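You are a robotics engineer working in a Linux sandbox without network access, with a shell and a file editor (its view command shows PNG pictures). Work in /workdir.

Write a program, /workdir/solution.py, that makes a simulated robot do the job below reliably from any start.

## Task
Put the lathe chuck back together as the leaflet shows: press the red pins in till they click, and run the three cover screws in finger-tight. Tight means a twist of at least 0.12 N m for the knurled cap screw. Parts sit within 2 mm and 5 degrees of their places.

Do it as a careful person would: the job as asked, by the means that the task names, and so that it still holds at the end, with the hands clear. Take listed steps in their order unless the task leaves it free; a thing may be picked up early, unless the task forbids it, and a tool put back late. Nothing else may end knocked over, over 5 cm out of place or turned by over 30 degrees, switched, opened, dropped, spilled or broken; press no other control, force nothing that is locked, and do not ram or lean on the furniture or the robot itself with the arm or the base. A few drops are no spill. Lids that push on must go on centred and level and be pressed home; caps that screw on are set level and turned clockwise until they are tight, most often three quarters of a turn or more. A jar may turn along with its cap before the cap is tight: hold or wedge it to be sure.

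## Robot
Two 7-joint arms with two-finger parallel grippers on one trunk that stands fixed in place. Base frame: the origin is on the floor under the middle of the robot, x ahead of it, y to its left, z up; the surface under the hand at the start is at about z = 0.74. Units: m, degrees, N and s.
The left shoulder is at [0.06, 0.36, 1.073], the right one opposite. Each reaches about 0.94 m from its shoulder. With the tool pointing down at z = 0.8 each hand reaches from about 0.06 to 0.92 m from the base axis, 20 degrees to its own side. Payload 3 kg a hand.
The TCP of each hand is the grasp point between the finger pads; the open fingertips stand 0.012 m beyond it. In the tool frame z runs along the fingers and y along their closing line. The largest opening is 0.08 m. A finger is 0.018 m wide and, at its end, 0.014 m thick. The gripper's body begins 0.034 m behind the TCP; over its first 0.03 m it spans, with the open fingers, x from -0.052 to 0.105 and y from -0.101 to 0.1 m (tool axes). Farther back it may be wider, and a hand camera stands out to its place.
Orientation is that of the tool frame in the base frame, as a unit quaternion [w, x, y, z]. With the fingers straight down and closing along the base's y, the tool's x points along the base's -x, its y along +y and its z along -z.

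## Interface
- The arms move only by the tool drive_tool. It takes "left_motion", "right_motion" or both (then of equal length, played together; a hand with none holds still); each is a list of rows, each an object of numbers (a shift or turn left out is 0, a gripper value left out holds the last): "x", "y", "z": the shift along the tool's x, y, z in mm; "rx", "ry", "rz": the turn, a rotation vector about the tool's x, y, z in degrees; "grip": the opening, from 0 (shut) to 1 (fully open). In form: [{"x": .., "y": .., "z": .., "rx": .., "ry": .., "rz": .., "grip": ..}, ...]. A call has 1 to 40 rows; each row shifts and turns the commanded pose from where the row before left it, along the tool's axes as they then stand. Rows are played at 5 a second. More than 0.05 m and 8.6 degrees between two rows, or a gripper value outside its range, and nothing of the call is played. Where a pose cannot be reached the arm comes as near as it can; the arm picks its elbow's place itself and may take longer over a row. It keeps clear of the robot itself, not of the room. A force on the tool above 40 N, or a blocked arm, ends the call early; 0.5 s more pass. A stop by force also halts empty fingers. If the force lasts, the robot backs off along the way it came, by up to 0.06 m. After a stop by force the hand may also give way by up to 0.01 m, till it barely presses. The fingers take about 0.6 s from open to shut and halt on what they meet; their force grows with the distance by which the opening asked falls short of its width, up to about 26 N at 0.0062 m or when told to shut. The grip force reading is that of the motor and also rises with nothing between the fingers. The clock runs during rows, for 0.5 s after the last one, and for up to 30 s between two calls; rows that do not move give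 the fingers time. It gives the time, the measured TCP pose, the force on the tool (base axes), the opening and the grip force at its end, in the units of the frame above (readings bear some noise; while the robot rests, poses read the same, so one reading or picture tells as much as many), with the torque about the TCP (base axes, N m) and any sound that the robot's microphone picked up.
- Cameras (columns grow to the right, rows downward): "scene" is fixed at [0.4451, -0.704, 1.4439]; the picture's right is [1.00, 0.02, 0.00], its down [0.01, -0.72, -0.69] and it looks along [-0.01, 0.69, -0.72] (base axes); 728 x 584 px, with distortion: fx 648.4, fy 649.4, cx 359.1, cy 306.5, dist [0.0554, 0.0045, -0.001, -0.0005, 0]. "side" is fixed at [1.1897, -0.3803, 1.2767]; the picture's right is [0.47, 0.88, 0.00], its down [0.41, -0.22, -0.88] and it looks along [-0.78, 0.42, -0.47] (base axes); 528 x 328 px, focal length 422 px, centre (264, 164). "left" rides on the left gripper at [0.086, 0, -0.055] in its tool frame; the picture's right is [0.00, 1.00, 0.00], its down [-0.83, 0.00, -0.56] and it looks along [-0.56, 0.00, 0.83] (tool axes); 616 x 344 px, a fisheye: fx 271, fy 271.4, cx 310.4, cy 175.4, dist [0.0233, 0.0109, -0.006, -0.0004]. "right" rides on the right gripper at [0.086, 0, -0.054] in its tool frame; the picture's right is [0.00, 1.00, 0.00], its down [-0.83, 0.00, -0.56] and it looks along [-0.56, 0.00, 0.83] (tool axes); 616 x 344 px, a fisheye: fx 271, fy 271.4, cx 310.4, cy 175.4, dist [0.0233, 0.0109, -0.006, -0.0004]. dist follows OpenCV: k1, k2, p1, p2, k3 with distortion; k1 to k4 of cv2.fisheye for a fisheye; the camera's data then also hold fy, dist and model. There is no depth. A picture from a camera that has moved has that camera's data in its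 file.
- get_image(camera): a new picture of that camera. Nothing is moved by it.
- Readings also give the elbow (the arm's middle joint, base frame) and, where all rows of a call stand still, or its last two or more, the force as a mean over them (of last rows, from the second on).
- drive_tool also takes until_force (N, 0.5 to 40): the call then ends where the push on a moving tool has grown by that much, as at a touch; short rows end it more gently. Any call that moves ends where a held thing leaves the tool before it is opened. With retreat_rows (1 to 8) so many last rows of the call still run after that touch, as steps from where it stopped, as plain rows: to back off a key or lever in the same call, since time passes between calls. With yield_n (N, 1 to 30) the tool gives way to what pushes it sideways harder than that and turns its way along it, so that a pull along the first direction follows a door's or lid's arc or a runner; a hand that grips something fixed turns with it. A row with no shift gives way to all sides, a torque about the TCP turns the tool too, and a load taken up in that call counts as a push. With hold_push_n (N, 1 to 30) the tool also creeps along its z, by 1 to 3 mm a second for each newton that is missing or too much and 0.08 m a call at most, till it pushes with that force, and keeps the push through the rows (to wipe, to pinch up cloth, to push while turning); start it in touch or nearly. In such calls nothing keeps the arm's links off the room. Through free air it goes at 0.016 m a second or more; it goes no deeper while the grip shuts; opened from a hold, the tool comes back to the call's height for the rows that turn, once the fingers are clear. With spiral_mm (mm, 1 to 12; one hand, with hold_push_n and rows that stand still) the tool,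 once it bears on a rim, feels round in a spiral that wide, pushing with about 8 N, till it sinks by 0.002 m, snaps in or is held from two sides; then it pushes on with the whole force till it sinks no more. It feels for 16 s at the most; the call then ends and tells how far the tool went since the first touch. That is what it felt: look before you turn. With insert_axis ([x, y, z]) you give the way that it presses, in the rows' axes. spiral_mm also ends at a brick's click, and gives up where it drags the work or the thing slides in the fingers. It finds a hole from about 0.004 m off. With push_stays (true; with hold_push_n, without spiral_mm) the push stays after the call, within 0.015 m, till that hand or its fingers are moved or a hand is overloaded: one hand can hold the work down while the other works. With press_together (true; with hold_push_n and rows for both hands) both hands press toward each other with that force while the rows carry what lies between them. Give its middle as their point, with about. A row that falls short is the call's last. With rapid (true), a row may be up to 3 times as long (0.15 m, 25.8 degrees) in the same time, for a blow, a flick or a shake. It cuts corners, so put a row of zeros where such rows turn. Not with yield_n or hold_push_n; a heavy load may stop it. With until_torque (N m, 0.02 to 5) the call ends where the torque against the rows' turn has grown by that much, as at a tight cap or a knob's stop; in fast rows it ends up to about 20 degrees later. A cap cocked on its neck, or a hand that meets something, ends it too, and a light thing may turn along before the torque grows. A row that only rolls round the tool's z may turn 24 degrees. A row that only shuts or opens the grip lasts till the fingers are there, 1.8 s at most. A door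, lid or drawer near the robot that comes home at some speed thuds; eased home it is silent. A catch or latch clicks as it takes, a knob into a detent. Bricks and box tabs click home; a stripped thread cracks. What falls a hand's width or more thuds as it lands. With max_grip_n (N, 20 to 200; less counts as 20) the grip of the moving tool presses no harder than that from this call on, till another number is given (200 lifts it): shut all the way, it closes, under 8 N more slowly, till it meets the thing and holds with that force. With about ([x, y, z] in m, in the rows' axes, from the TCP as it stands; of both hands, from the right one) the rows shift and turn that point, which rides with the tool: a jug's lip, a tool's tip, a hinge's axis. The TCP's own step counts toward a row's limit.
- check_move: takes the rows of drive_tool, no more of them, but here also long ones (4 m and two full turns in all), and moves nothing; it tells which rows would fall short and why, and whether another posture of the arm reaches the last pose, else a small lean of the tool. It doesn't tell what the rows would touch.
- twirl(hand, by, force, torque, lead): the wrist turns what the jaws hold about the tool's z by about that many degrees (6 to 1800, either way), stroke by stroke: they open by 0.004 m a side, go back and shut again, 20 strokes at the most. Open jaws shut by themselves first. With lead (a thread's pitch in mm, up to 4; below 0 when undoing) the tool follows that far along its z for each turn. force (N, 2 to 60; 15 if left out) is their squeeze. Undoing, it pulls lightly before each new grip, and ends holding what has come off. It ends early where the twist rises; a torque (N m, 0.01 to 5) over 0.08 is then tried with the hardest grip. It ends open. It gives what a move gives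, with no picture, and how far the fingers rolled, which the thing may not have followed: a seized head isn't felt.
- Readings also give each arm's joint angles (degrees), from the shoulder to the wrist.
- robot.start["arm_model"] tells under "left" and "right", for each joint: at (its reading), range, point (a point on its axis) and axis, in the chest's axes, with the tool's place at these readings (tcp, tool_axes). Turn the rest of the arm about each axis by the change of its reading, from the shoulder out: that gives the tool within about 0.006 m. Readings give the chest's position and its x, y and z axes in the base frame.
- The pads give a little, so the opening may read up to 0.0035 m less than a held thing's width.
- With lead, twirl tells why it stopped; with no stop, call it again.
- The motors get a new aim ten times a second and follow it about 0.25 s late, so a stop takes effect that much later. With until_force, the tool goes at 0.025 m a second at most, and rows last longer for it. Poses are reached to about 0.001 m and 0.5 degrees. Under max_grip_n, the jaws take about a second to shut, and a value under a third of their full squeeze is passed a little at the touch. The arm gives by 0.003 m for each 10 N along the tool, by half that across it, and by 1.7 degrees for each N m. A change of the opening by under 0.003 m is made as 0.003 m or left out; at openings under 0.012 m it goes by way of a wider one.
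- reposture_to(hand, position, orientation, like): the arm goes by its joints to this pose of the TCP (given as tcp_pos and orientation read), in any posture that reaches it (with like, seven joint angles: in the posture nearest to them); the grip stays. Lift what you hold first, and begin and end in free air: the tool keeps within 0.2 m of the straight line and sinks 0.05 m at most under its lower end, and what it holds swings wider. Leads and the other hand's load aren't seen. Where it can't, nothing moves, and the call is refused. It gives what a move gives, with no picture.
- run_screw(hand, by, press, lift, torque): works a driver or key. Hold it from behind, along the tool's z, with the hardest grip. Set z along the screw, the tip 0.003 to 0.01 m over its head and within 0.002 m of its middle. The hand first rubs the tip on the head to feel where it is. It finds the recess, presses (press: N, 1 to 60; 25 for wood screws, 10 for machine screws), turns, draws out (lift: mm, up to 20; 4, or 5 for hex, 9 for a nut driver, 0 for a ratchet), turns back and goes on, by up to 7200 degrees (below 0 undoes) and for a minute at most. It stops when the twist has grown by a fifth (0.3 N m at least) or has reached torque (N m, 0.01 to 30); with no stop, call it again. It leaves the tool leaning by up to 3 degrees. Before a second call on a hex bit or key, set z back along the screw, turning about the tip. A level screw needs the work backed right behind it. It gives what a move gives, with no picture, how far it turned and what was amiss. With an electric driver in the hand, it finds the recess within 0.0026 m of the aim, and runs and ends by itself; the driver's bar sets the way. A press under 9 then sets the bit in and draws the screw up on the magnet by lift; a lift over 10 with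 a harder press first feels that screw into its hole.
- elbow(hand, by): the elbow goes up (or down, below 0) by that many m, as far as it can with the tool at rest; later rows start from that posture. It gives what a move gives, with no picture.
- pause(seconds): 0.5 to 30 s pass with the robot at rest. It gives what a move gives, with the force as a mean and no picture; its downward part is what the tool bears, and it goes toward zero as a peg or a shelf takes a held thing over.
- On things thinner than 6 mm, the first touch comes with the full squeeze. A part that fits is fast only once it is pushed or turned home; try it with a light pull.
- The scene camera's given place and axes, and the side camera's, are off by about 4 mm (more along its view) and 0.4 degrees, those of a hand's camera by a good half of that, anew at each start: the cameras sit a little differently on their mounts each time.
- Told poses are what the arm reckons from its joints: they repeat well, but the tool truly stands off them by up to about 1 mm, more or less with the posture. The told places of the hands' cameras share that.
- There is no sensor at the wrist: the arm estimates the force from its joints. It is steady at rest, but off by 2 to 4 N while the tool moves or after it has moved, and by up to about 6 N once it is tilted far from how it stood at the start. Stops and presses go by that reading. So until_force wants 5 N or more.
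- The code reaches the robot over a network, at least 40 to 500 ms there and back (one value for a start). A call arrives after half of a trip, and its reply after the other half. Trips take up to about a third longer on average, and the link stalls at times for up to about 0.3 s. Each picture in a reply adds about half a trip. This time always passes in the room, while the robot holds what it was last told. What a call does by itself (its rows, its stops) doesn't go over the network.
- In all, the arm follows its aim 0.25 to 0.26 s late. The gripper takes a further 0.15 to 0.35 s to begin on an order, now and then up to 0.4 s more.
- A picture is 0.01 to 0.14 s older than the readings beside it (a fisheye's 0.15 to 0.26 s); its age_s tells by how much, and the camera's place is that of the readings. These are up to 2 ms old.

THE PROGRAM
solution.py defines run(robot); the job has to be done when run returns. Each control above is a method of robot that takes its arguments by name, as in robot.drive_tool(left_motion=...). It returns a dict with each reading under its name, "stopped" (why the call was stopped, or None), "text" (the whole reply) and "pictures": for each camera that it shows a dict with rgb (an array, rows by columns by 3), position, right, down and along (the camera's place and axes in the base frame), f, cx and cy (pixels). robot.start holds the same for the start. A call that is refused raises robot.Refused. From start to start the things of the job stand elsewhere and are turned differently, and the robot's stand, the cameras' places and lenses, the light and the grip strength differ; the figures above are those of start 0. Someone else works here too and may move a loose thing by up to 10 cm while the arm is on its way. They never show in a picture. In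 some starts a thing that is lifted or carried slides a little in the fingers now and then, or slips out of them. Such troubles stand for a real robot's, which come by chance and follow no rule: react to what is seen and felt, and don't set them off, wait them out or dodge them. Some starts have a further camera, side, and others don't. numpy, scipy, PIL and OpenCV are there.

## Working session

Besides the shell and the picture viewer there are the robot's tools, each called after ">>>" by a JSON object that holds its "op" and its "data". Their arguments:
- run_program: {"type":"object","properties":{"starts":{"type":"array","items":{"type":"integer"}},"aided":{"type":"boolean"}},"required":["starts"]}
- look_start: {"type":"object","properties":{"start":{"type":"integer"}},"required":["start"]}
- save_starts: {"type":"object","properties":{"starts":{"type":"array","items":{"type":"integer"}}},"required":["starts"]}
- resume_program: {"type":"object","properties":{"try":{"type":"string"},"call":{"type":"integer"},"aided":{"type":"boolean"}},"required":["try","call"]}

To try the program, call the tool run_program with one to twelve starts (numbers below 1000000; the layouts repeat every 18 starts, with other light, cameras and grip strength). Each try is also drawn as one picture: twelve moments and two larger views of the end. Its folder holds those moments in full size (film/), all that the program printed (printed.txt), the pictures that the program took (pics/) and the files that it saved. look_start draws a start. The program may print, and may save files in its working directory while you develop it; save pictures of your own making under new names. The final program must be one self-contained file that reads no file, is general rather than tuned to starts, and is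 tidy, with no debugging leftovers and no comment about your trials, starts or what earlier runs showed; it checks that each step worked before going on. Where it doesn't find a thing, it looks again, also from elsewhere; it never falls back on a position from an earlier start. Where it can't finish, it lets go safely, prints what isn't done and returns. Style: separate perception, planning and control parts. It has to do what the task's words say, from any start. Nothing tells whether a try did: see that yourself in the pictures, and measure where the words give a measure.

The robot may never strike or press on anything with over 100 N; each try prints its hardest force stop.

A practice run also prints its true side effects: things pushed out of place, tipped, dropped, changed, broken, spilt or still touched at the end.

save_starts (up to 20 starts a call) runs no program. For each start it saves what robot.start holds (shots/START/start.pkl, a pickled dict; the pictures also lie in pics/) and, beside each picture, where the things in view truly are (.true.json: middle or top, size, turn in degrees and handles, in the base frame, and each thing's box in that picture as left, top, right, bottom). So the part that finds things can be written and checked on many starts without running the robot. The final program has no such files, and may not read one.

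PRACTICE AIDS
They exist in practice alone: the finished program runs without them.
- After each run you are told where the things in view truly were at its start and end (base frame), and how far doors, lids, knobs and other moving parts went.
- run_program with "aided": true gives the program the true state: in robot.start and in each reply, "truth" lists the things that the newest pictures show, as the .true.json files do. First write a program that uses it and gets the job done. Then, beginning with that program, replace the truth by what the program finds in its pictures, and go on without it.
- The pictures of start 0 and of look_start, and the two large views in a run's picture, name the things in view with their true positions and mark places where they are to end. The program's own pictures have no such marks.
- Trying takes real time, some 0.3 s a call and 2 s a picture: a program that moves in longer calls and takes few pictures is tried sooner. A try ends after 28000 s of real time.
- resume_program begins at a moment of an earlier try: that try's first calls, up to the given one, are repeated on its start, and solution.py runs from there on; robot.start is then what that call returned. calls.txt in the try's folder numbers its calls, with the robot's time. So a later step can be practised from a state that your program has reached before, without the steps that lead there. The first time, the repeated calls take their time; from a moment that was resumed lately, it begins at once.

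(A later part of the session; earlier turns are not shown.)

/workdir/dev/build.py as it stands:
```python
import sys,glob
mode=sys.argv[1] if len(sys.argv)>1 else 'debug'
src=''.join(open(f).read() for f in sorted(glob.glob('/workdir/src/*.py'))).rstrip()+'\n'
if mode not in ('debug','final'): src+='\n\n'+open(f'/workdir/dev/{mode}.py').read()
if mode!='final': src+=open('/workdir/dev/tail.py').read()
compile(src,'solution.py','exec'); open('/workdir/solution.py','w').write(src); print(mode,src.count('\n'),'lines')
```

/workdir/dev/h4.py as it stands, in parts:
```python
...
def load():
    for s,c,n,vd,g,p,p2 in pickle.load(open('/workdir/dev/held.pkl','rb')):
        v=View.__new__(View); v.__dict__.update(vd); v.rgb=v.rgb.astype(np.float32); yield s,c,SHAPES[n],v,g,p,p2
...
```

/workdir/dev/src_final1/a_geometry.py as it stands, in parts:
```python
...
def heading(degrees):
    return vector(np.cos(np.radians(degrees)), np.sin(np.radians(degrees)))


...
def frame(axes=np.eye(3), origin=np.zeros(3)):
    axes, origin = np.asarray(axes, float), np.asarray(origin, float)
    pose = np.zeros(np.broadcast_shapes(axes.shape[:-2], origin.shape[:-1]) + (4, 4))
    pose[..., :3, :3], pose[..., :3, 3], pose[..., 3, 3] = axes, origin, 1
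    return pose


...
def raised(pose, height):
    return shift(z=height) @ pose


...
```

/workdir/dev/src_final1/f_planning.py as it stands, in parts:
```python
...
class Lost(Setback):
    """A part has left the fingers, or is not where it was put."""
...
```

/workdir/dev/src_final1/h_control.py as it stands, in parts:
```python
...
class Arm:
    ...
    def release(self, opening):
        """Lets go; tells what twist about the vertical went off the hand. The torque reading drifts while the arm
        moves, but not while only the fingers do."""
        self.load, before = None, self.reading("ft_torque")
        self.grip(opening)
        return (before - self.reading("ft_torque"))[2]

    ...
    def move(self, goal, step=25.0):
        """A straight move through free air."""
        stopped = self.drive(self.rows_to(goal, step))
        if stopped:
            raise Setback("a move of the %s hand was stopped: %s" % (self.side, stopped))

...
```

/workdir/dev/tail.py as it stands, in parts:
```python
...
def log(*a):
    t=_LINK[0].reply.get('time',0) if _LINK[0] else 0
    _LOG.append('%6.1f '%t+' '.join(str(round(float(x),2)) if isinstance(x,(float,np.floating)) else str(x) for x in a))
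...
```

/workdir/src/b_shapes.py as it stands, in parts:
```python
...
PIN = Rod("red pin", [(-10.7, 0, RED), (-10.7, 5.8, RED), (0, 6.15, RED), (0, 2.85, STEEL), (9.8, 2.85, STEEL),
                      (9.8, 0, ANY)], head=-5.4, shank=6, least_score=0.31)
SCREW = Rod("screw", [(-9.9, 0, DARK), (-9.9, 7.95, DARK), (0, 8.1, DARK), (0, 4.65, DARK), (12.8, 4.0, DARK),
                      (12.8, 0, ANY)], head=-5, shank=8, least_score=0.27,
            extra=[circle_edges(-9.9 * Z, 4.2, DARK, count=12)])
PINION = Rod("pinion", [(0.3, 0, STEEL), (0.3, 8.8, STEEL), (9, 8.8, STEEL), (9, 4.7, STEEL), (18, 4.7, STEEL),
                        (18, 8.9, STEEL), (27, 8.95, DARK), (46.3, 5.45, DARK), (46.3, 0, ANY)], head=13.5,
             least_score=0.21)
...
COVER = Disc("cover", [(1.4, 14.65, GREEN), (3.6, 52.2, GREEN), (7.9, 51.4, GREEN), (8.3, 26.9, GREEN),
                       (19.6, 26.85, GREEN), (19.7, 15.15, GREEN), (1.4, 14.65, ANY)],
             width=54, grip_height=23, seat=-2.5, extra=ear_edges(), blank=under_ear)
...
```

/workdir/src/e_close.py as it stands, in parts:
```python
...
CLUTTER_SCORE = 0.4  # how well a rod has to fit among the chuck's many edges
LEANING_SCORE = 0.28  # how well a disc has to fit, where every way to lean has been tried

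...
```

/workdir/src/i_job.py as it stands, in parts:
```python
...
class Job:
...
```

>>> {"op": "run_program", "data": {"starts": [1,3,6,8,11,14]}}

```text
start 1: the program ran to its end; ended at 272 s after 119 calls; force stops 0; side effects: none; picture: runs/034_start1/film.png
truly, at the start (base frame, m): scroll gear middle [0.424, 0.202, 0.752], turned -180.0 degrees; thrust ring middle [0.67, 0.181, 0.744], turned -40.0 degrees; back cover middle [0.513, 0.383, 0.75], turned 122.0 degrees; pinion middle [0.557, -0.105, 0.761], turned -78.0 degrees; pinion middle [0.57, -0.168, 0.761], turned -78.0 degrees; pinion middle [0.584, -0.232, 0.761], turned -78.0 degrees; retaining pin middle [0.491, -0.222, 0.746], turned -30.0 degrees; knurled cap screw middle [0.703, 0.092, 0.748], turned 94.0 degrees; retaining pin middle [0.431, 0.07, 0.746], turned -166.0 degrees; knurled cap screw middle [0.405, -0.085, 0.748], turned 84.0 degrees; retaining pin middle [0.394, 0.012, 0.746], turned -167.0 degrees; knurled cap screw middle [0.391, -0.202, 0.748], turned -59.0 degrees; parts block middle [0.613, -0.159, 0.749], turned -78.0 degrees; leaflet middle [0.872, 0.158, 0.873], turned -103.0 degrees
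truly, at the end (base frame, m): scroll gear middle [0.57, 0.1, 0.786], turned 158.0 degrees; thrust ring middle [0.57, 0.1, 0.802], turned 16.0 degrees; back cover middle [0.513, 0.383, 0.75], turned 122.0 degrees; pinion middle [0.557, -0.105, 0.761], turned -78.0 degrees; pinion middle [0.57, -0.168, 0.761], turned -78.0 degrees; pinion middle [0.584, -0.232, 0.761], turned -78.0 degrees; retaining pin middle [0.491, -0.222, 0.746], turned -30.0 degrees; knurled cap screw middle [0.703, 0.092, 0.748], turned 94.0 degrees; retaining pin middle [0.431, 0.07, 0.746], turned -166.0 degrees; knurled cap screw middle [0.405, -0.085, 0.748], turned 84.0 degrees; retaining pin middle [0.394, 0.012, 0.746], turned -167.0 degrees; knurled cap screw middle [0.391, -0.202, 0.748], turned -59.0 degrees
DROP scroll gear 0 0
Setback with the scroll gear: dropped on purpose.
DROP thrust ring 27 13
Setback with the thrust ring: dropped on purpose.
DROP thrust ring 57 5
Setback with the thrust ring: dropped on purpose.
The chuck is together: the pins are pressed home and the screws are tight.
cpu 77 calls 119 pics 27

start 3: the program ran to its end; ended at 508 s after 230 calls; force stops 0; side effects: none; picture: runs/034_start3/film.png
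truly, at the start (base frame, m): scroll gear middle [0.558, 0.192, 0.752], turned 62.0 degrees; thrust ring middle [0.303, 0.059, 0.744], turned -169.0 degrees; back cover middle [0.433, 0.389, 0.75], turned -172.0 degrees; pinion middle [0.45, -0.155, 0.761], turned -90.0 degrees; pinion middle [0.45, -0.22, 0.761], turned -90.0 degrees; pinion middle [0.45, -0.285, 0.761], turned -90.0 degrees; retaining pin middle [0.343, -0.259, 0.746], turned -94.0 degrees; knurled cap screw middle [0.467, -0.366, 0.748], turned -84.0 degrees; retaining pin middle [0.587, -0.07, 0.746], turned 143.0 degrees; knurled cap screw middle [0.326, -0.085, 0.748], turned -101.0 degrees; retaining pin middle [0.312, -0.15, 0.746], turned -56.0 degrees; knurled cap screw middle [0.62, 0.03, 0.748], turned -130.0 degrees; leaflet middle [0.767, 0.131, 0.873], turned -92.0 degrees; parts block middle [0.494, -0.22, 0.749], turned -90.0 degrees; lid middle [1.035, -0.26, 1.065], turned 90.0 degrees
truly, at the end (base frame, m): scroll gear middle [0.47, 0.05, 0.786], turned -23.0 degrees; thrust ring middle [0.47, 0.05, 0.802], turned 147.0 degrees; back cover middle [0.433, 0.389, 0.75], turned -172.0 degrees; pinion middle [0.45, -0.155, 0.761], turned -90.0 degrees; pinion middle [0.45, -0.22, 0.761], turned -90.0 degrees; pinion middle [0.45, -0.285, 0.761], turned -90.0 degrees; retaining pin middle [0.343, -0.259, 0.746], turned -94.0 degrees; knurled cap screw middle [0.467, -0.366, 0.748], turned -84.0 degrees; retaining pin middle [0.587, -0.07, 0.746], turned 143.0 degrees; knurled cap screw middle [0.326, -0.085, 0.748], turned -101.0 degrees; retaining pin middle [0.312, -0.15, 0.746], turned -56.0 degrees; knurled cap screw middle [0.62, 0.03, 0.748], turned -130.0 degrees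; parts block middle [0.494, -0.22, 0.749], turned -90.0 degrees
DROP scroll gear 6 2
Setback with the scroll gear: dropped on purpose.
Setback with the thrust ring: the thrust ring slipped out of the fingers.
Setback with the thrust ring: the thrust ring slipped out of the fingers.
DROP thrust ring 34 18
Setback with the thrust ring: dropped on purpose.
DROP thrust ring 18 11
Setback with the thrust ring: dropped on purpose.
The chuck is together: the pins are pressed home and the screws are tight.
cpu 144 calls 230 pics 55

start 6: the program ran to its end; ended at 383 s after 154 calls; force stops 0; side effects: none; picture: runs/034_start6/film.png
truly, at the start (base frame, m): scroll gear middle [0.678, 0.209, 0.752], turned 56.0 degrees; thrust ring middle [0.487, 0.232, 0.744], turned -150.0 degrees; back cover middle [0.663, 0.407, 0.75], turned 126.0 degrees; pinion middle [0.618, -0.155, 0.761], turned -92.0 degrees; pinion middle [0.616, -0.22, 0.761], turned -92.0 degrees; pinion middle [0.614, -0.285, 0.761], turned -92.0 degrees; retaining pin middle [0.457, 0.046, 0.746], turned -95.0 degrees; knurled cap screw middle [0.741, 0.016, 0.748], turned -176.0 degrees; retaining pin middle [0.521, -0.179, 0.746], turned 140.0 degrees; knurled cap screw middle [0.878, -0.325, 0.748], turned 141.0 degrees; retaining pin middle [0.771, -0.073, 0.746], turned -10.0 degrees; knurled cap screw middle [0.7, -0.079, 0.748], turned 57.0 degrees; parts block middle [0.66, -0.222, 0.749], turned -92.0 degrees; leaflet middle [0.906, -0.01, 0.873], turned -88.0 degrees
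truly, at the end (base frame, m): 
DROP scroll gear 12 7
Setback with the scroll gear: dropped on purpose.
DROP thrust ring 23 2
Setback with the thrust ring: dropped on purpose.
DROP thrust ring 9 21
Setback with the thrust ring: dropped on purpose.
The chuck is together: the pins are pressed home and the screws are tight.
cpu 88 calls 154 pics 33

start 8: the program ran to its end; ended at 277 s after 131 calls; force stops 0; side effects: none; picture: runs/034_start8/film.png
truly, at the start (base frame, m): scroll gear middle [0.487, 0.28, 0.752], turned 111.0 degrees; thrust ring middle [0.293, 0.288, 0.744], turned -18.0 degrees; back cover middle [0.396, 0.47, 0.75], turned -69.0 degrees; pinion middle [0.42, -0.122, 0.761], turned -90.0 degrees; pinion middle [0.421, -0.187, 0.761], turned -90.0 degrees; pinion middle [0.421, -0.252, 0.761], turned -90.0 degrees; retaining pin middle [0.327, 0.023, 0.746], turned -71.0 degrees; knurled cap screw middle [0.593, -0.115, 0.748], turned -149.0 degrees; retaining pin middle [0.584, -0.071, 0.746], turned 150.0 degrees; knurled cap screw middle [0.47, -0.033, 0.748], turned -127.0 degrees; retaining pin middle [0.333, 0.116, 0.746], turned -140.0 degrees; knurled cap screw middle [0.618, -0.194, 0.748], turned 91.0 degrees; parts block middle [0.464, -0.187, 0.749], turned -90.0 degrees; leaflet middle [0.767, 0.171, 0.873], turned -89.0 degrees; lid middle [1.035, -0.21, 1.065], turned 90.0 degrees; cutting fluid bottle middle [1.035, -0.21, 0.961], turned 90.0 degrees
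truly, at the end (base frame, m): scroll gear middle [0.47, 0.1, 0.786], turned -98.0 degrees; thrust ring middle [0.47, 0.1, 0.802], turned 133.0 degrees; back cover middle [0.396, 0.47, 0.75], turned -69.0 degrees; pinion middle [0.42, -0.122, 0.761], turned -90.0 degrees; pinion middle [0.421, -0.187, 0.761], turned -90.0 degrees; pinion middle [0.421, -0.252, 0.761], turned -90.0 degrees; retaining pin middle [0.327, 0.023, 0.746], turned -71.0 degrees; knurled cap screw middle [0.593, -0.115, 0.748], turned -149.0 degrees; retaining pin middle [0.584, -0.071, 0.746], turned 150.0 degrees; knurled cap screw middle [0.47, -0.033, 0.748], turned -127.0 degrees; retaining pin middle [0.333, 0.116, 0.746], turned -140.0 degrees; knurled cap screw middle [0.618, -0.194, 0.748], turned 91.0 degrees; parts block middle [0.464, -0.187, 0.749], turned -90.0 degrees
DROP scroll gear 40 9
Setback with the scroll gear: dropped on purpose.
DROP thrust ring 40 12
Setback with the thrust ring: dropped on purpose.
DROP thrust ring 37 0
Setback with the thrust ring: dropped on purpose.
The chuck is together: the pins are pressed home and the screws are tight.
cpu 79 calls 131 pics 31

start 11: the program ran to its end; ended at 275 s after 120 calls; force stops 0; side effects: none; picture: runs/034_start11/film.png
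truly, at the start (base frame, m): scroll gear middle [0.439, 0.219, 0.752], turned 175.0 degrees; thrust ring middle [0.611, 0.138, 0.744], turned 11.0 degrees; back cover middle [0.546, 0.434, 0.75], turned 170.0 degrees; pinion middle [0.446, -0.172, 0.761], turned -90.0 degrees; pinion middle [0.446, -0.237, 0.761], turned -90.0 degrees; pinion middle [0.445, -0.302, 0.761], turned -90.0 degrees; retaining pin middle [0.64, -0.131, 0.746], turned -104.0 degrees; knurled cap screw middle [0.37, -0.067, 0.748], turned 21.0 degrees; retaining pin middle [0.474, -0.343, 0.756], turned -129.0 degrees; knurled cap screw middle [0.681, -0.199, 0.748], turned -174.0 degrees; retaining pin middle [0.339, -0.18, 0.746], turned 157.0 degrees; knurled cap screw middle [0.504, -0.421, 0.748], turned -177.0 degrees; parts block middle [0.489, -0.237, 0.749], turned -90.0 degrees; leaflet middle [0.782, 0.117, 0.873], turned -97.0 degrees
truly, at the end (base frame, m): scroll gear middle [0.47, 0.05, 0.786], turned -79.0 degrees; thrust ring middle [0.47, 0.05, 0.802], turned 92.0 degrees; back cover middle [0.546, 0.434, 0.75], turned 170.0 degrees; pinion middle [0.446, -0.172, 0.761], turned -90.0 degrees; pinion middle [0.446, -0.237, 0.761], turned -90.0 degrees; pinion middle [0.445, -0.302, 0.761], turned -90.0 degrees; retaining pin middle [0.64, -0.131, 0.746], turned -104.0 degrees; knurled cap screw middle [0.37, -0.067, 0.748], turned 21.0 degrees; retaining pin middle [0.474, -0.343, 0.756], turned -129.0 degrees; knurled cap screw middle [0.681, -0.199, 0.748], turned -174.0 degrees; retaining pin middle [0.339, -0.18, 0.746], turned 157.0 degrees; knurled cap screw middle [0.504, -0.421, 0.748], turned -177.0 degrees; parts block middle [0.489, -0.237, 0.749],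 turned -90.0 degrees
DROP scroll gear 0 0
Setback with the scroll gear: dropped on purpose.
DROP thrust ring 30 24
Setback with the thrust ring: dropped on purpose.
DROP thrust ring 43 4
Setback with the thrust ring: dropped on purpose.
The chuck is together: the pins are pressed home and the screws are tight.
cpu 77 calls 120 pics 27

start 14: the program ran to its end; ended at 521 s after 229 calls; force stops 0; side effects: none; picture: runs/034_start14/film.png
truly, at the start (base frame, m): scroll gear middle [0.642, 0.319, 0.752], turned 87.0 degrees; thrust ring middle [0.413, 0.272, 0.744], turned 6.0 degrees; back cover middle [0.62, 0.464, 0.75], turned -74.0 degrees; pinion middle [0.523, -0.11, 0.761], turned -84.0 degrees; pinion middle [0.531, -0.175, 0.761], turned -84.0 degrees; pinion middle [0.538, -0.239, 0.761], turned -84.0 degrees; retaining pin middle [0.588, 0.017, 0.746], turned -166.0 degrees; knurled cap screw middle [0.76, -0.04, 0.748], turned 141.0 degrees; retaining pin middle [0.463, 0.048, 0.746], turned 54.0 degrees; knurled cap screw middle [0.441, 0.101, 0.748], turned -127.0 degrees; retaining pin middle [0.812, -0.187, 0.746], turned 74.0 degrees; knurled cap screw middle [0.708, 0.041, 0.748], turned -8.0 degrees; parts block middle [0.574, -0.17, 0.749], turned -84.0 degrees; leaflet middle [0.864, 0.221, 0.873], turned -95.0 degrees
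truly, at the end (base frame, m): scroll gear middle [0.57, 0.15, 0.786], turned -6.0 degrees; thrust ring middle [0.57, 0.15, 0.802], turned -49.0 degrees; back cover middle [0.62, 0.464, 0.75], turned -74.0 degrees; pinion middle [0.523, -0.11, 0.761], turned -84.0 degrees; pinion middle [0.531, -0.175, 0.761], turned -84.0 degrees; pinion middle [0.538, -0.239, 0.761], turned -84.0 degrees; retaining pin middle [0.588, 0.017, 0.746], turned -166.0 degrees; knurled cap screw middle [0.76, -0.04, 0.748], turned 141.0 degrees; retaining pin middle [0.463, 0.048, 0.746], turned 54.0 degrees; knurled cap screw middle [0.441, 0.101, 0.748], turned -127.0 degrees; retaining pin middle [0.812, -0.187, 0.746], turned 74.0 degrees; knurled cap screw middle [0.708, 0.041, 0.748], turned -8.0 degrees
DROP scroll gear 6 23
Setback with the scroll gear: dropped on purpose.
Setback with the scroll gear: it is nowhere to be seen.
Setback with the scroll gear: it is nowhere to be seen.
Setback with the scroll gear: it is nowhere to be seen.
DROP thrust ring 33 10
Setback with the thrust ring: dropped on purpose.
DROP thrust ring 39 22
Setback with the thrust ring: dropped on purpose.
The chuck is together: the pins are pressed home and the screws are tight.
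cpu 145 calls 229 pics 69
```

```bash
cd /workdir; for s in 1 3 6 8 11 14; do echo == $s; grep -E "NOTE|SETBACK|FIT[0-9]+ (scroll|thrust).*pics \[[0-9]+, [0-9]+\]|heard|STOP" runs/034_start$s/log.txt | sed 's/moved.*//' | cut -c1-150 | head -34; done
```

```text
== 1
  47.8 FIT10 scroll gear pics [22, 24] at [424.52 202.51 740.91] axis [ 0. -0.  1.] score 0.39  
  70.7 NOTE drop scroll gear 0 0.0
  72.0 SETBACK dropped on purpose
  86.5 FIT12 scroll gear pics [42, 44] at [570.68  99.79 805.25] axis [ 0.02 -0.02  1.  ] score 0.27  
  86.5 FIT13 scroll gear pics [42, 44] at [573.08  99.52 805.  ] axis [ 0.13 -0.02  0.99] score 0.28  
  86.5 FIT14 scroll gear pics [42, 44] at [570.28 100.27 774.62] axis [-0.01  0.    1.  ] score 0.22 
 118.6 FIT15 thrust ring pics [55, 57] at [670.14 181.33 741.17] axis [0.01 0.   1.  ] score 0.57  
 139.7 NOTE drop thrust ring 26.6 13.12
 141.0 SETBACK dropped on purpose
 156.1 FIT17 thrust ring pics [74, 76] at [584.18 125.99 809.4 ] axis [-0.03 -0.08  1.  ] score 0.48  
 156.1 FIT18 thrust ring pics [74, 76] at [584.18 126.   809.38] axis [-0.03 -0.08  1.  ] score 0.47  
 156.1 FIT19 thrust ring pics [74, 76] at [570.22 100.7  798.17] axis [ 0. -0.  1.] score 0.14 
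 181.4 FIT20 thrust ring pics [78, 80] at [584.24 126.17 809.58] axis [-0.04 -0.08  1.  ] score 0.52  
 200.6 NOTE drop thrust ring 56.96 4.75
 201.9 SETBACK dropped on purpose
 215.6 FIT22 thrust ring pics [96, 98] at [596.94 149.84 810.81] axis [-0.01 -0.01  1.  ] score 0.51  
 215.6 FIT23 thrust ring pics [96, 98] at [596.96 149.85 810.81] axis [-0.   -0.01  1.  ] score 0.51  
 215.6 FIT24 thrust ring pics [96, 98] at [570.13  99.91 797.93] axis [-0.   -0.01  1.  ] score 0.15 
 239.8 FIT25 thrust ring pics [100, 102] at [597.32 149.67 810.49] axis [-0.01  0.    1.  ] score 0.54  
== 3
  43.6 FIT10 scroll gear pics [22, 24] at [559.27 191.15 739.2 ] axis [0.   0.02 1.  ] score 0.4  
  63.5 NOTE drop scroll gear 6 2.12
  64.9 SETBACK dropped on purpose
  78.5 FIT12 scroll gear pics [42, 44] at [471.13  55.61 807.7 ] axis [-0.01 -0.06  1.  ] score 0.33  
  78.5 FIT13 scroll gear pics [42, 44] at [471.21  55.73 807.81] axis [-0.01 -0.05  1.  ] score 0.33  
  78.5 FIT14 scroll gear pics [42, 44] at [469.27  50.68 773.25] axis [-0.01 -0.01  1.  ] score 0.13 
  91.7 FIT15 scroll gear pics [46, 48] at [471.63  55.31 808.39] axis [-0.   -0.04  1.  ] score 0.37  
 114.1  #60 l m22 [471.   49.5 835.2] F [-1.5  1.  -2.1] w 51.9 j7 13 _force=8 STOP8
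 115.3  #61 l m16 [470.8  50.  834.6] F [-0.6 -3.  -3.7] w 51.9 j7 13 _force=8 STOP3
 136.8 FIT23 thrust ring pics [69, 71] at [302.91  57.81 740.63] axis [0. 0. 1.] score 0.57  
 156.6 SETBACK the thrust ring slipped out of the fingers
 168.3 FIT25 thrust ring pics [84, 86] at [411.67  65.87 810.6 ] axis [-0.77 -0.02  0.63] score 0.15  
 168.3 FIT26 thrust ring pics [84, 86] at [411.79  65.93 810.64] axis [-0.77 -0.02  0.63] score 0.13  
 168.3 FIT27 thrust ring pics [84, 86] at [469.78  49.36 796.97] axis [-0. -0.  1.] score 0.14 
 214.8 FIT31 thrust ring pics [98, 100] at [375.61  48.01 753.6 ] axis [-0.47 -0.06  0.88] score 0.56  
 230.7 SETBACK the thrust ring slipped out of the fingers
 243.9 FIT33 thrust ring pics [113, 115] at [434.62  90.95 835.48] axis [-0.51 -0.86 -0.03] score 0.16  
 243.9 FIT34 thrust ring pics [113, 115] at [433.17  90.9  833.26] axis [-0.51 -0.85 -0.1 ] score 0.16  
 243.9 FIT35 thrust ring pics [113, 115] at [469.62  49.27 796.8 ] axis [-0. -0.  1.] score 0.13 
 294.1 FIT39 thrust ring pics [127, 130] at [345.1   49.93 741.07] axis [-0.01 -0.    1.  ] score 0.52  
 316.0 NOTE drop thrust ring 34.1 17.8
 317.2 SETBACK dropped on purpose
 330.2 FIT41 thrust ring pics [148, 150] at [461.3   76.97 808.73] axis [ 0.02 -0.07  1.  ] score 0.51  
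 330.2 FIT42 thrust ring pics [148, 150] at [461.3   76.97 808.73] axis [ 0.02 -0.07  1.  ] score 0.51  
 330.2 FIT43 thrust ring pics [148, 150] at [469.84  49.96 797.03] axis [-0. -0.  1.] score 0.13 
 353.7 FIT44 thrust ring pics [152, 154] at [460.41  76.78 807.11] axis [ 0.03 -0.07  1.  ] score 0.5  
 373.5 NOTE drop thrust ring 18.31 11.22
 374.5 SETBACK dropped on purpose
 387.8 FIT46 thrust ring pics [170, 172] at [472.31  93.59 809.64] axis [-0.03 -0.93  0.36] score 0.57  
 387.8 FIT47 thrust ring pics [170, 172] at [472.31  93.59 809.64] axis [-0.03 -0.93  0.36] score 0.56  
 387.8 FIT48 thrust ring pics [170, 172] at [470.11  49.76 797.38] axis [-0. -0.  1.] score 0.14 
 409.5 FIT49 thrust ring pics [174, 176] at [470.59  92.98 808.08] axis [-0.03 -0.92  0.38] score 0.42  
 409.5 FIT50 thrust ring pics [174, 176] at [470.86  94.77 808.17] axis [-0.03 -0.95  0.31] score 0.36  
 409.5 FIT51 thrust ring pics [174, 176] at [470.58  93.17 808.22] axis [-0.03 -0.93  0.38] score 0.42  
== 6
  54.2 FIT10 scroll gear pics [22, 24] at [677.55 208.5  740.57] axis [-0.  0.  1.] score 0.44  
  78.7 NOTE drop scroll gear 12 6.84
  80.7 SETBACK dropped on purpose
  95.5 FIT12 scroll gear pics [41, 43] at [620.12  50.49 805.52] axis [-0.01 -0.03  1.  ] score 0.28  
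  95.5 FIT13 scroll gear pics [41, 43] at [620.15  50.51 805.62] axis [-0.01 -0.04  1.  ] score 0.27  
  95.5 FIT14 scroll gear pics [41, 43] at [620.09  50.5  774.6 ] axis [-0.    0.01  1.  ] score 0.2 
 133.1 FIT15 thrust ring pics [54, 56] at [486.86 232.32 740.6 ] axis [ 0. -0.  1.] score 0.58  
 155.7 NOTE drop thrust ring 23.0 2.41
 157.2 SETBACK dropped on purpose
 172.5 FIT17 thrust ring pics [73, 75] at [611.84  72.64 799.15] axis [-0.18  0.52  0.84] score 0.48  
 172.5 FIT18 thrust ring pics [73, 75] at [611.82  72.64 799.13] axis [-0.19  0.52  0.83] score 0.48  
 172.5 FIT19 thrust ring pics [73, 75] at [619.37  49.85 797.24] axis [ 0. -0.  1.] score 0.13 
 198.8 FIT20 thrust ring pics [77, 79] at [611.86  72.87 798.88] axis [-0.18  0.51  0.84] score 0.45  
 232.6 FIT22 thrust ring pics [94, 96] at [526.77 249.15 744.34] axis [-0.21 -0.03  0.98] score 0.35  
 232.6 FIT23 thrust ring pics [94, 96] at [526.37 248.53 739.92] axis [0.   0.01 1.  ] score 0.57  
 232.6 FIT24 thrust ring pics [94, 96] at [526.37 248.53 739.92] axis [0.   0.01 1.  ] score 0.57  
 261.5 NOTE drop thrust ring 9.27 21.12
 263.0 SETBACK dropped on purpose
 279.7 FIT26 thrust ring pics [113, 115] at [637.19   9.74 808.84] axis [-0.37  0.85  0.37] score 0.52  
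 279.7 FIT27 thrust ring pics [113, 115] at [637.2    9.73 808.83] axis [-0.37  0.85  0.37] score 0.52  
 279.7 FIT28 thrust ring pics [113, 115] at [619.47  49.61 796.95] axis [ 0.   -0.01  1.  ] score 0.14 
 305.4 FIT29 thrust ring pics [117, 119] at [636.75   9.92 808.6 ] axis [-0.36  0.85  0.38] score 0.53  
 341.2 FIT31 thrust ring pics [134, 136] at [544.57 247.16 762.34] axis [ 0.98 -0.07  0.17] score 0.24  
 341.2 FIT32 thrust ring pics [134, 136] at [532.58 248.94 740.62] axis [-0.  0.  1.] score 0.57  
 341.2 FIT33 thrust ring pics [134, 136] at [532.57 248.93 740.61] axis [-0.  0.  1.] score 0.57  
== 8
  45.1 FIT10 scroll gear pics [23, 25] at [487.1  280.09 740.37] axis [0.   0.01 1.  ] score 0.44  
  67.0 NOTE drop scroll gear 40 8.86
  68.2 SETBACK dropped on purpose
  81.2 FIT12 scroll gear pics [43, 45] at [430.97 113.26 810.72] axis [0.01 0.01 1.  ] score 0.35  
  81.2 FIT13 scroll gear pics [43, 45] at [430.95 113.26 810.74] axis [0.01 0.01 1.  ] score 0.35  
  81.2 FIT14 scroll gear pics [43, 45] at [469.52  99.48 774.33] axis [0. 0. 1.] score 0.11 
  94.2 FIT15 scroll gear pics [47, 49] at [430.59 114.19 810.21] axis [ 0.01 -0.    1.  ] score 0.41  
 132.3 FIT23 thrust ring pics [67, 69] at [293.95 288.2  741.03] axis [-0.01 -0.    1.  ] score 0.54  
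 148.7 NOTE drop thrust ring 39.87 11.86
 149.9 SETBACK dropped on purpose
 163.2 FIT25 thrust ring pics [86, 88] at [439.8   79.46 809.89] axis [0.08 0.04 1.  ] score 0.52  
 163.2 FIT26 thrust ring pics [86, 88] at [439.8   79.46 809.88] axis [0.08 0.04 1.  ] score 0.52  
 163.2 FIT27 thrust ring pics [86, 88] at [469.45 100.6  796.84] axis [-0.01 -0.    1.  ] score 0.15 
 187.0 FIT28 thrust ring pics [90, 92] at [439.84  79.72 809.6 ] axis [0.08 0.05 1.  ] score 0.53  
 204.7 NOTE drop thrust ring 37.16 0.2
 205.9 SETBACK dropped on purpose
 219.7 FIT30 thrust ring pics [108, 110] at [499.46  85.15 809.84] axis [-0.07  0.03  1.  ] score 0.52  
 219.7 FIT31 thrust ring pics [108, 110] at [499.45  85.16 809.83] axis [-0.07  0.03  1.  ] score 0.52  
 219.7 FIT32 thrust ring pics [108, 110] at [469.43 101.06 798.01] axis [-0. -0.  1.] score 0.12 
 244.6 FIT33 thrust ring pics [112, 114] at [499.77  85.5  809.13] axis [-0.08  0.04  1.  ] score 0.51  
 269.2  #126 l m12 [469.9 100.7 811.7] F [-0.2 -0.3  0.4] w 51.2 j7 -36 _force=8 STOP12
== 11
  47.8 FIT10 scroll gear pics [21, 23] at [439.42 219.02 740.34] axis [0.   0.01 1.  ] score 0.46  
  69.3 NOTE drop scroll gear 0 0.0
  70.4 SETBACK dropped on purpose
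  82.4 FIT12 scroll gear pics [41, 43] at [469.8  49.4 805. ] axis [-0.02 -0.02  1.  ] score 0.27  
  82.4 FIT13 scroll gear pics [41, 43] at [469.93  49.99 804.43] axis [-0.04 -0.06  1.  ] score 0.28  
  82.4 FIT14 scroll gear pics [41, 43] at [469.66  49.63 774.69] axis [-0. -0.  1.] score 0.19 
 116.3 FIT15 thrust ring pics [54, 56] at [610.59 138.11 740.77] axis [ 0.01 -0.01  1.  ] score 0.59  
 139.6 NOTE drop thrust ring 29.53 24.4
 140.7 SETBACK dropped on purpose
 154.9 FIT17 thrust ring pics [74, 76] at [497.47  62.04 808.83] axis [-0.08 -0.03  1.  ] score 0.55  
 154.9 FIT18 thrust ring pics [74, 76] at [497.47  62.03 808.86] axis [-0.08 -0.03  1.  ] score 0.55  
 154.9 FIT19 thrust ring pics [74, 76] at [469.12  50.16 796.96] axis [-0. -0.  1.] score 0.13 
 180.1 FIT20 thrust ring pics [78, 80] at [497.62  62.18 808.97] axis [-0.08 -0.03  1.  ] score 0.58  
 202.4 NOTE drop thrust ring 43.44 4.34
 203.7 SETBACK dropped on purpose
 216.6 FIT22 thrust ring pics [96, 98] at [424.86  60.56 810.71] axis [ 0.46 -0.13  0.88] score 0.56  
 216.6 FIT23 thrust ring pics [96, 98] at [424.88  60.59 810.77] axis [ 0.47 -0.13  0.87] score 0.57  
 216.6 FIT24 thrust ring pics [96, 98] at [468.92  50.22 797.72] axis [-0.  0.  1.] score 0.16 
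 241.4 FIT25 thrust ring pics [100, 102] at [423.47  60.42 809.36] axis [ 0.49 -0.11  0.87] score 0.52  
== 14
  42.4 FIT10 scroll gear pics [21, 23] at [642.08 318.8  739.96] axis [-0.01  0.    1.  ] score 0.32  
  66.0 NOTE drop scroll gear 6 22.93
  67.2 SETBACK dropped on purpose
  80.4 FIT12 scroll gear pics [41, 43] at [556.47 149.68 810.57] axis [ 0.01 -0.02  1.  ] score 0.26  
  80.4 FIT13 scroll gear pics [41, 43] at [555.89 149.39 811.16] axis [ 0.04 -0.    1.  ] score 0.28  
  80.4 FIT14 scroll gear pics [41, 43] at [568.04 149.65 774.64] axis [ 0.01 -0.01  1.  ] score 0.12 
  97.9  #47 l m22 [570.3 149.1 832.2] F [0.9 0.  0.1] w 58.5 j7 26 _force=8 STOP11
  99.0  #48 l m14 [570.2 148.9 832.2] F [ 1.1  1.2 -0.4] w 58.5 j7 26 _force=8 STOP3
 158.2 SETBACK it is nowhere to be seen
 227.9 SETBACK it is nowhere to be seen
 299.4 SETBACK it is nowhere to be seen
 318.0 FIT51 scroll gear pics [137, 139] at [556.68 149.86 811.18] axis [ 0.02 -0.02  1.  ] score 0.26  
 318.0 FIT52 scroll gear pics [137, 139] at [556.26 149.59 811.63] axis [ 0.04 -0.01  1.  ] score 0.29  
 318.0 FIT53 scroll gear pics [137, 139] at [568.23 149.31 774.32] axis [ 0.01 -0.    1.  ] score 0.13 
 333.7 FIT54 scroll gear pics [142, 144] at [555.7  148.89 809.87] axis [0.09 0.01 1.  ] score 0.36  
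 361.3  #156 l m21 [569.7 149.8 802.1] F [ 0.7  1.4 -4.7] w 51.5 j7 -136 _force=8 STOP21
 362.6  #157 l m3 [569.8 149.8 802.2] F [ 0.3  1.1 -4.9] w 51.5 j7 -136 _force=8 STOP3
 371.3 FIT62 thrust ring pics [163, 165] at [411.88 272.63 740.15] axis [ 0. -0.  1.] score 0.56  
 394.4 NOTE drop thrust ring 33.28 9.71
 395.6 SETBACK dropped on purpose
 409.3 FIT64 thrust ring pics [183, 185] at [544.94 130.55 809.35] axis [0.06 0.05 1.  ] score 0.52  
 409.3 FIT65 thrust ring pics [183, 185] at [544.93 130.55 809.34] axis [0.06 0.05 1.  ] score 0.53  
 409.3 FIT66 thrust ring pics [183, 185] at [569.33 150.06 797.06] axis [-0. -0.  1.] score 0.13 
 431.9 FIT67 thrust ring pics [187, 189] at [544.65 130.4  808.73] axis [0.06 0.05 1.  ] score 0.55  
 450.9 NOTE drop thrust ring 38.87 21.81
 452.1 SETBACK dropped on purpose
 467.8 FIT69 thrust ring pics [205, 207] at [552.24 124.57 809.44] axis [0.04 0.05 1.  ] score 0.52  
 467.8 FIT70 thrust ring pics [205, 207] at [552.24 124.63 809.46] axis [0.04 0.05 1.  ] score 0.52  
 467.8 FIT71 thrust ring pics [205, 207] at [569.42 150.29 797.3 ] axis [-0.  0.  1.] score 0.13 
 489.6 FIT72 thrust ring pics [209, 211] at [551.79 124.55 809.58] axis [0.05 0.06 1.  ] score 0.54  
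```

View /workdir/runs/034_start6/film.png

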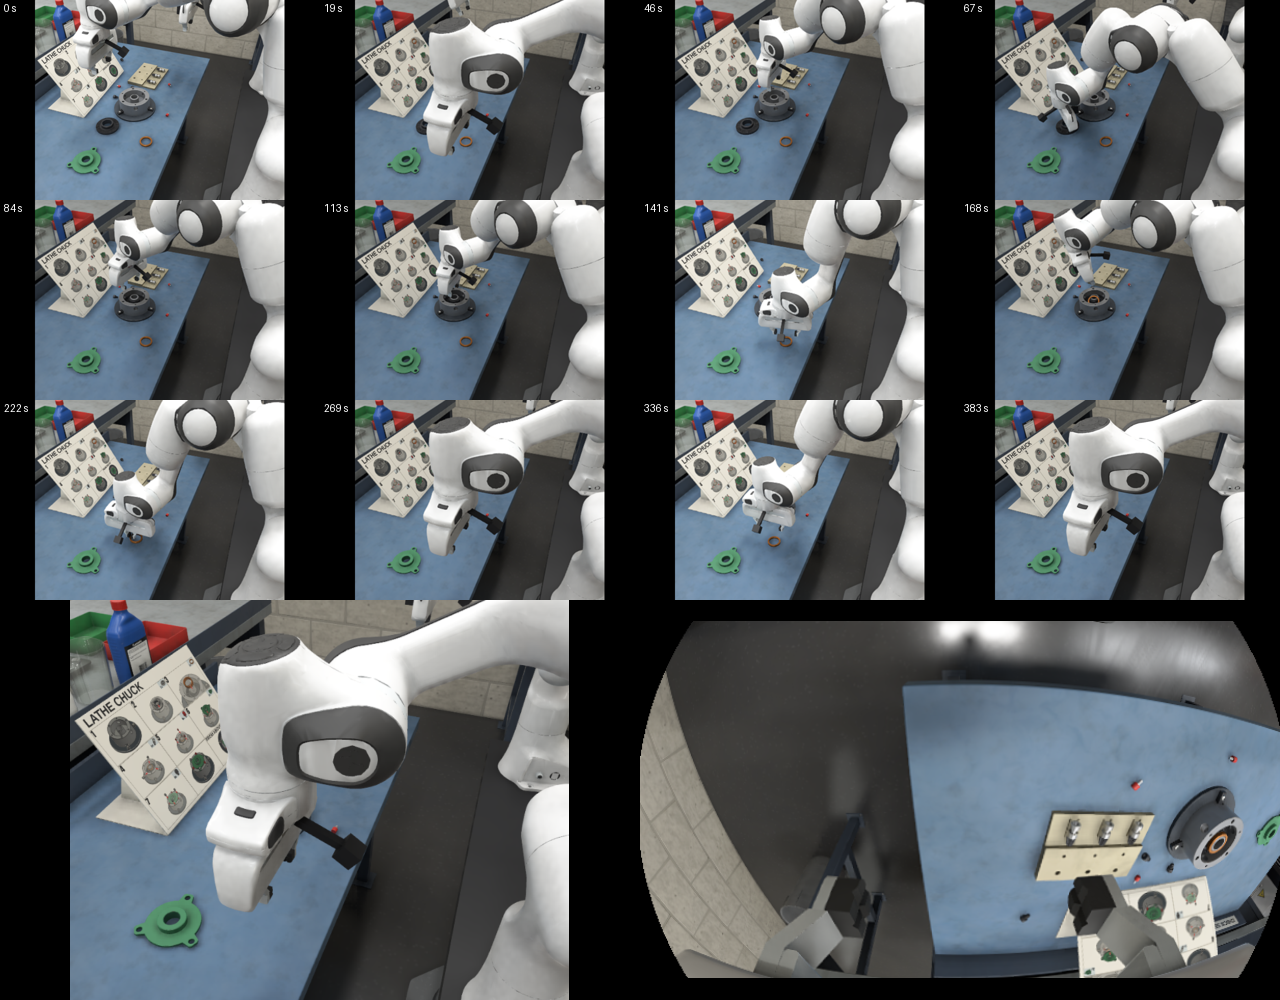

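```bash
cd /workdir && sed -i 's/^LEANING_SCORE = 0.28/LEANING_SCORE = 0.24/' src/e_close.py && cat > dev/x_drop2.py <<'EOF'
# fault injection: the cover (twice) and one rod are let go near their seats
_ch=Job.check_hold; _init=Job.__init__; _left={}; _rng=[None]
def _jinit(self,robot):
    _init(self,robot)
    _rng[0]=r=np.random.default_rng(int(abs(robot.start['left_tcp_pos'][0]*1e4)+robot.start['pictures']['left']['rgb'][::7,::7].sum()))
    _left.update({COVER:[r.uniform(5,30),r.uniform(25,70)],[PINION,PIN,SCREW][r.integers(3)]:[r.uniform(0,30)]})
Job.__init__=_jinit
def _check(self,arm):
    shape=arm.load[0]
    if _left.get(shape):
        d=_left[shape].pop(0); r=_rng[0]; up=r.uniform(8,25)+30*(shape is PINION)
        arm.move(raised(arm.tool,up)); arm.move(frame(origin=d*heading(r.uniform(0,360)))@arm.tool); arm.way_out=[raised(arm.tool,25)]
        print('DROP',shape.name,round(d),round(up)); log('NOTE drop',shape.name,d,up)
        arm.release(shape.width+14); raise Lost('dropped on purpose')
    _ch(self,arm)
Job.check_hold=_check
EOF
python dev/build.py x_drop2
```

```text
x_drop2 2127 lines
```

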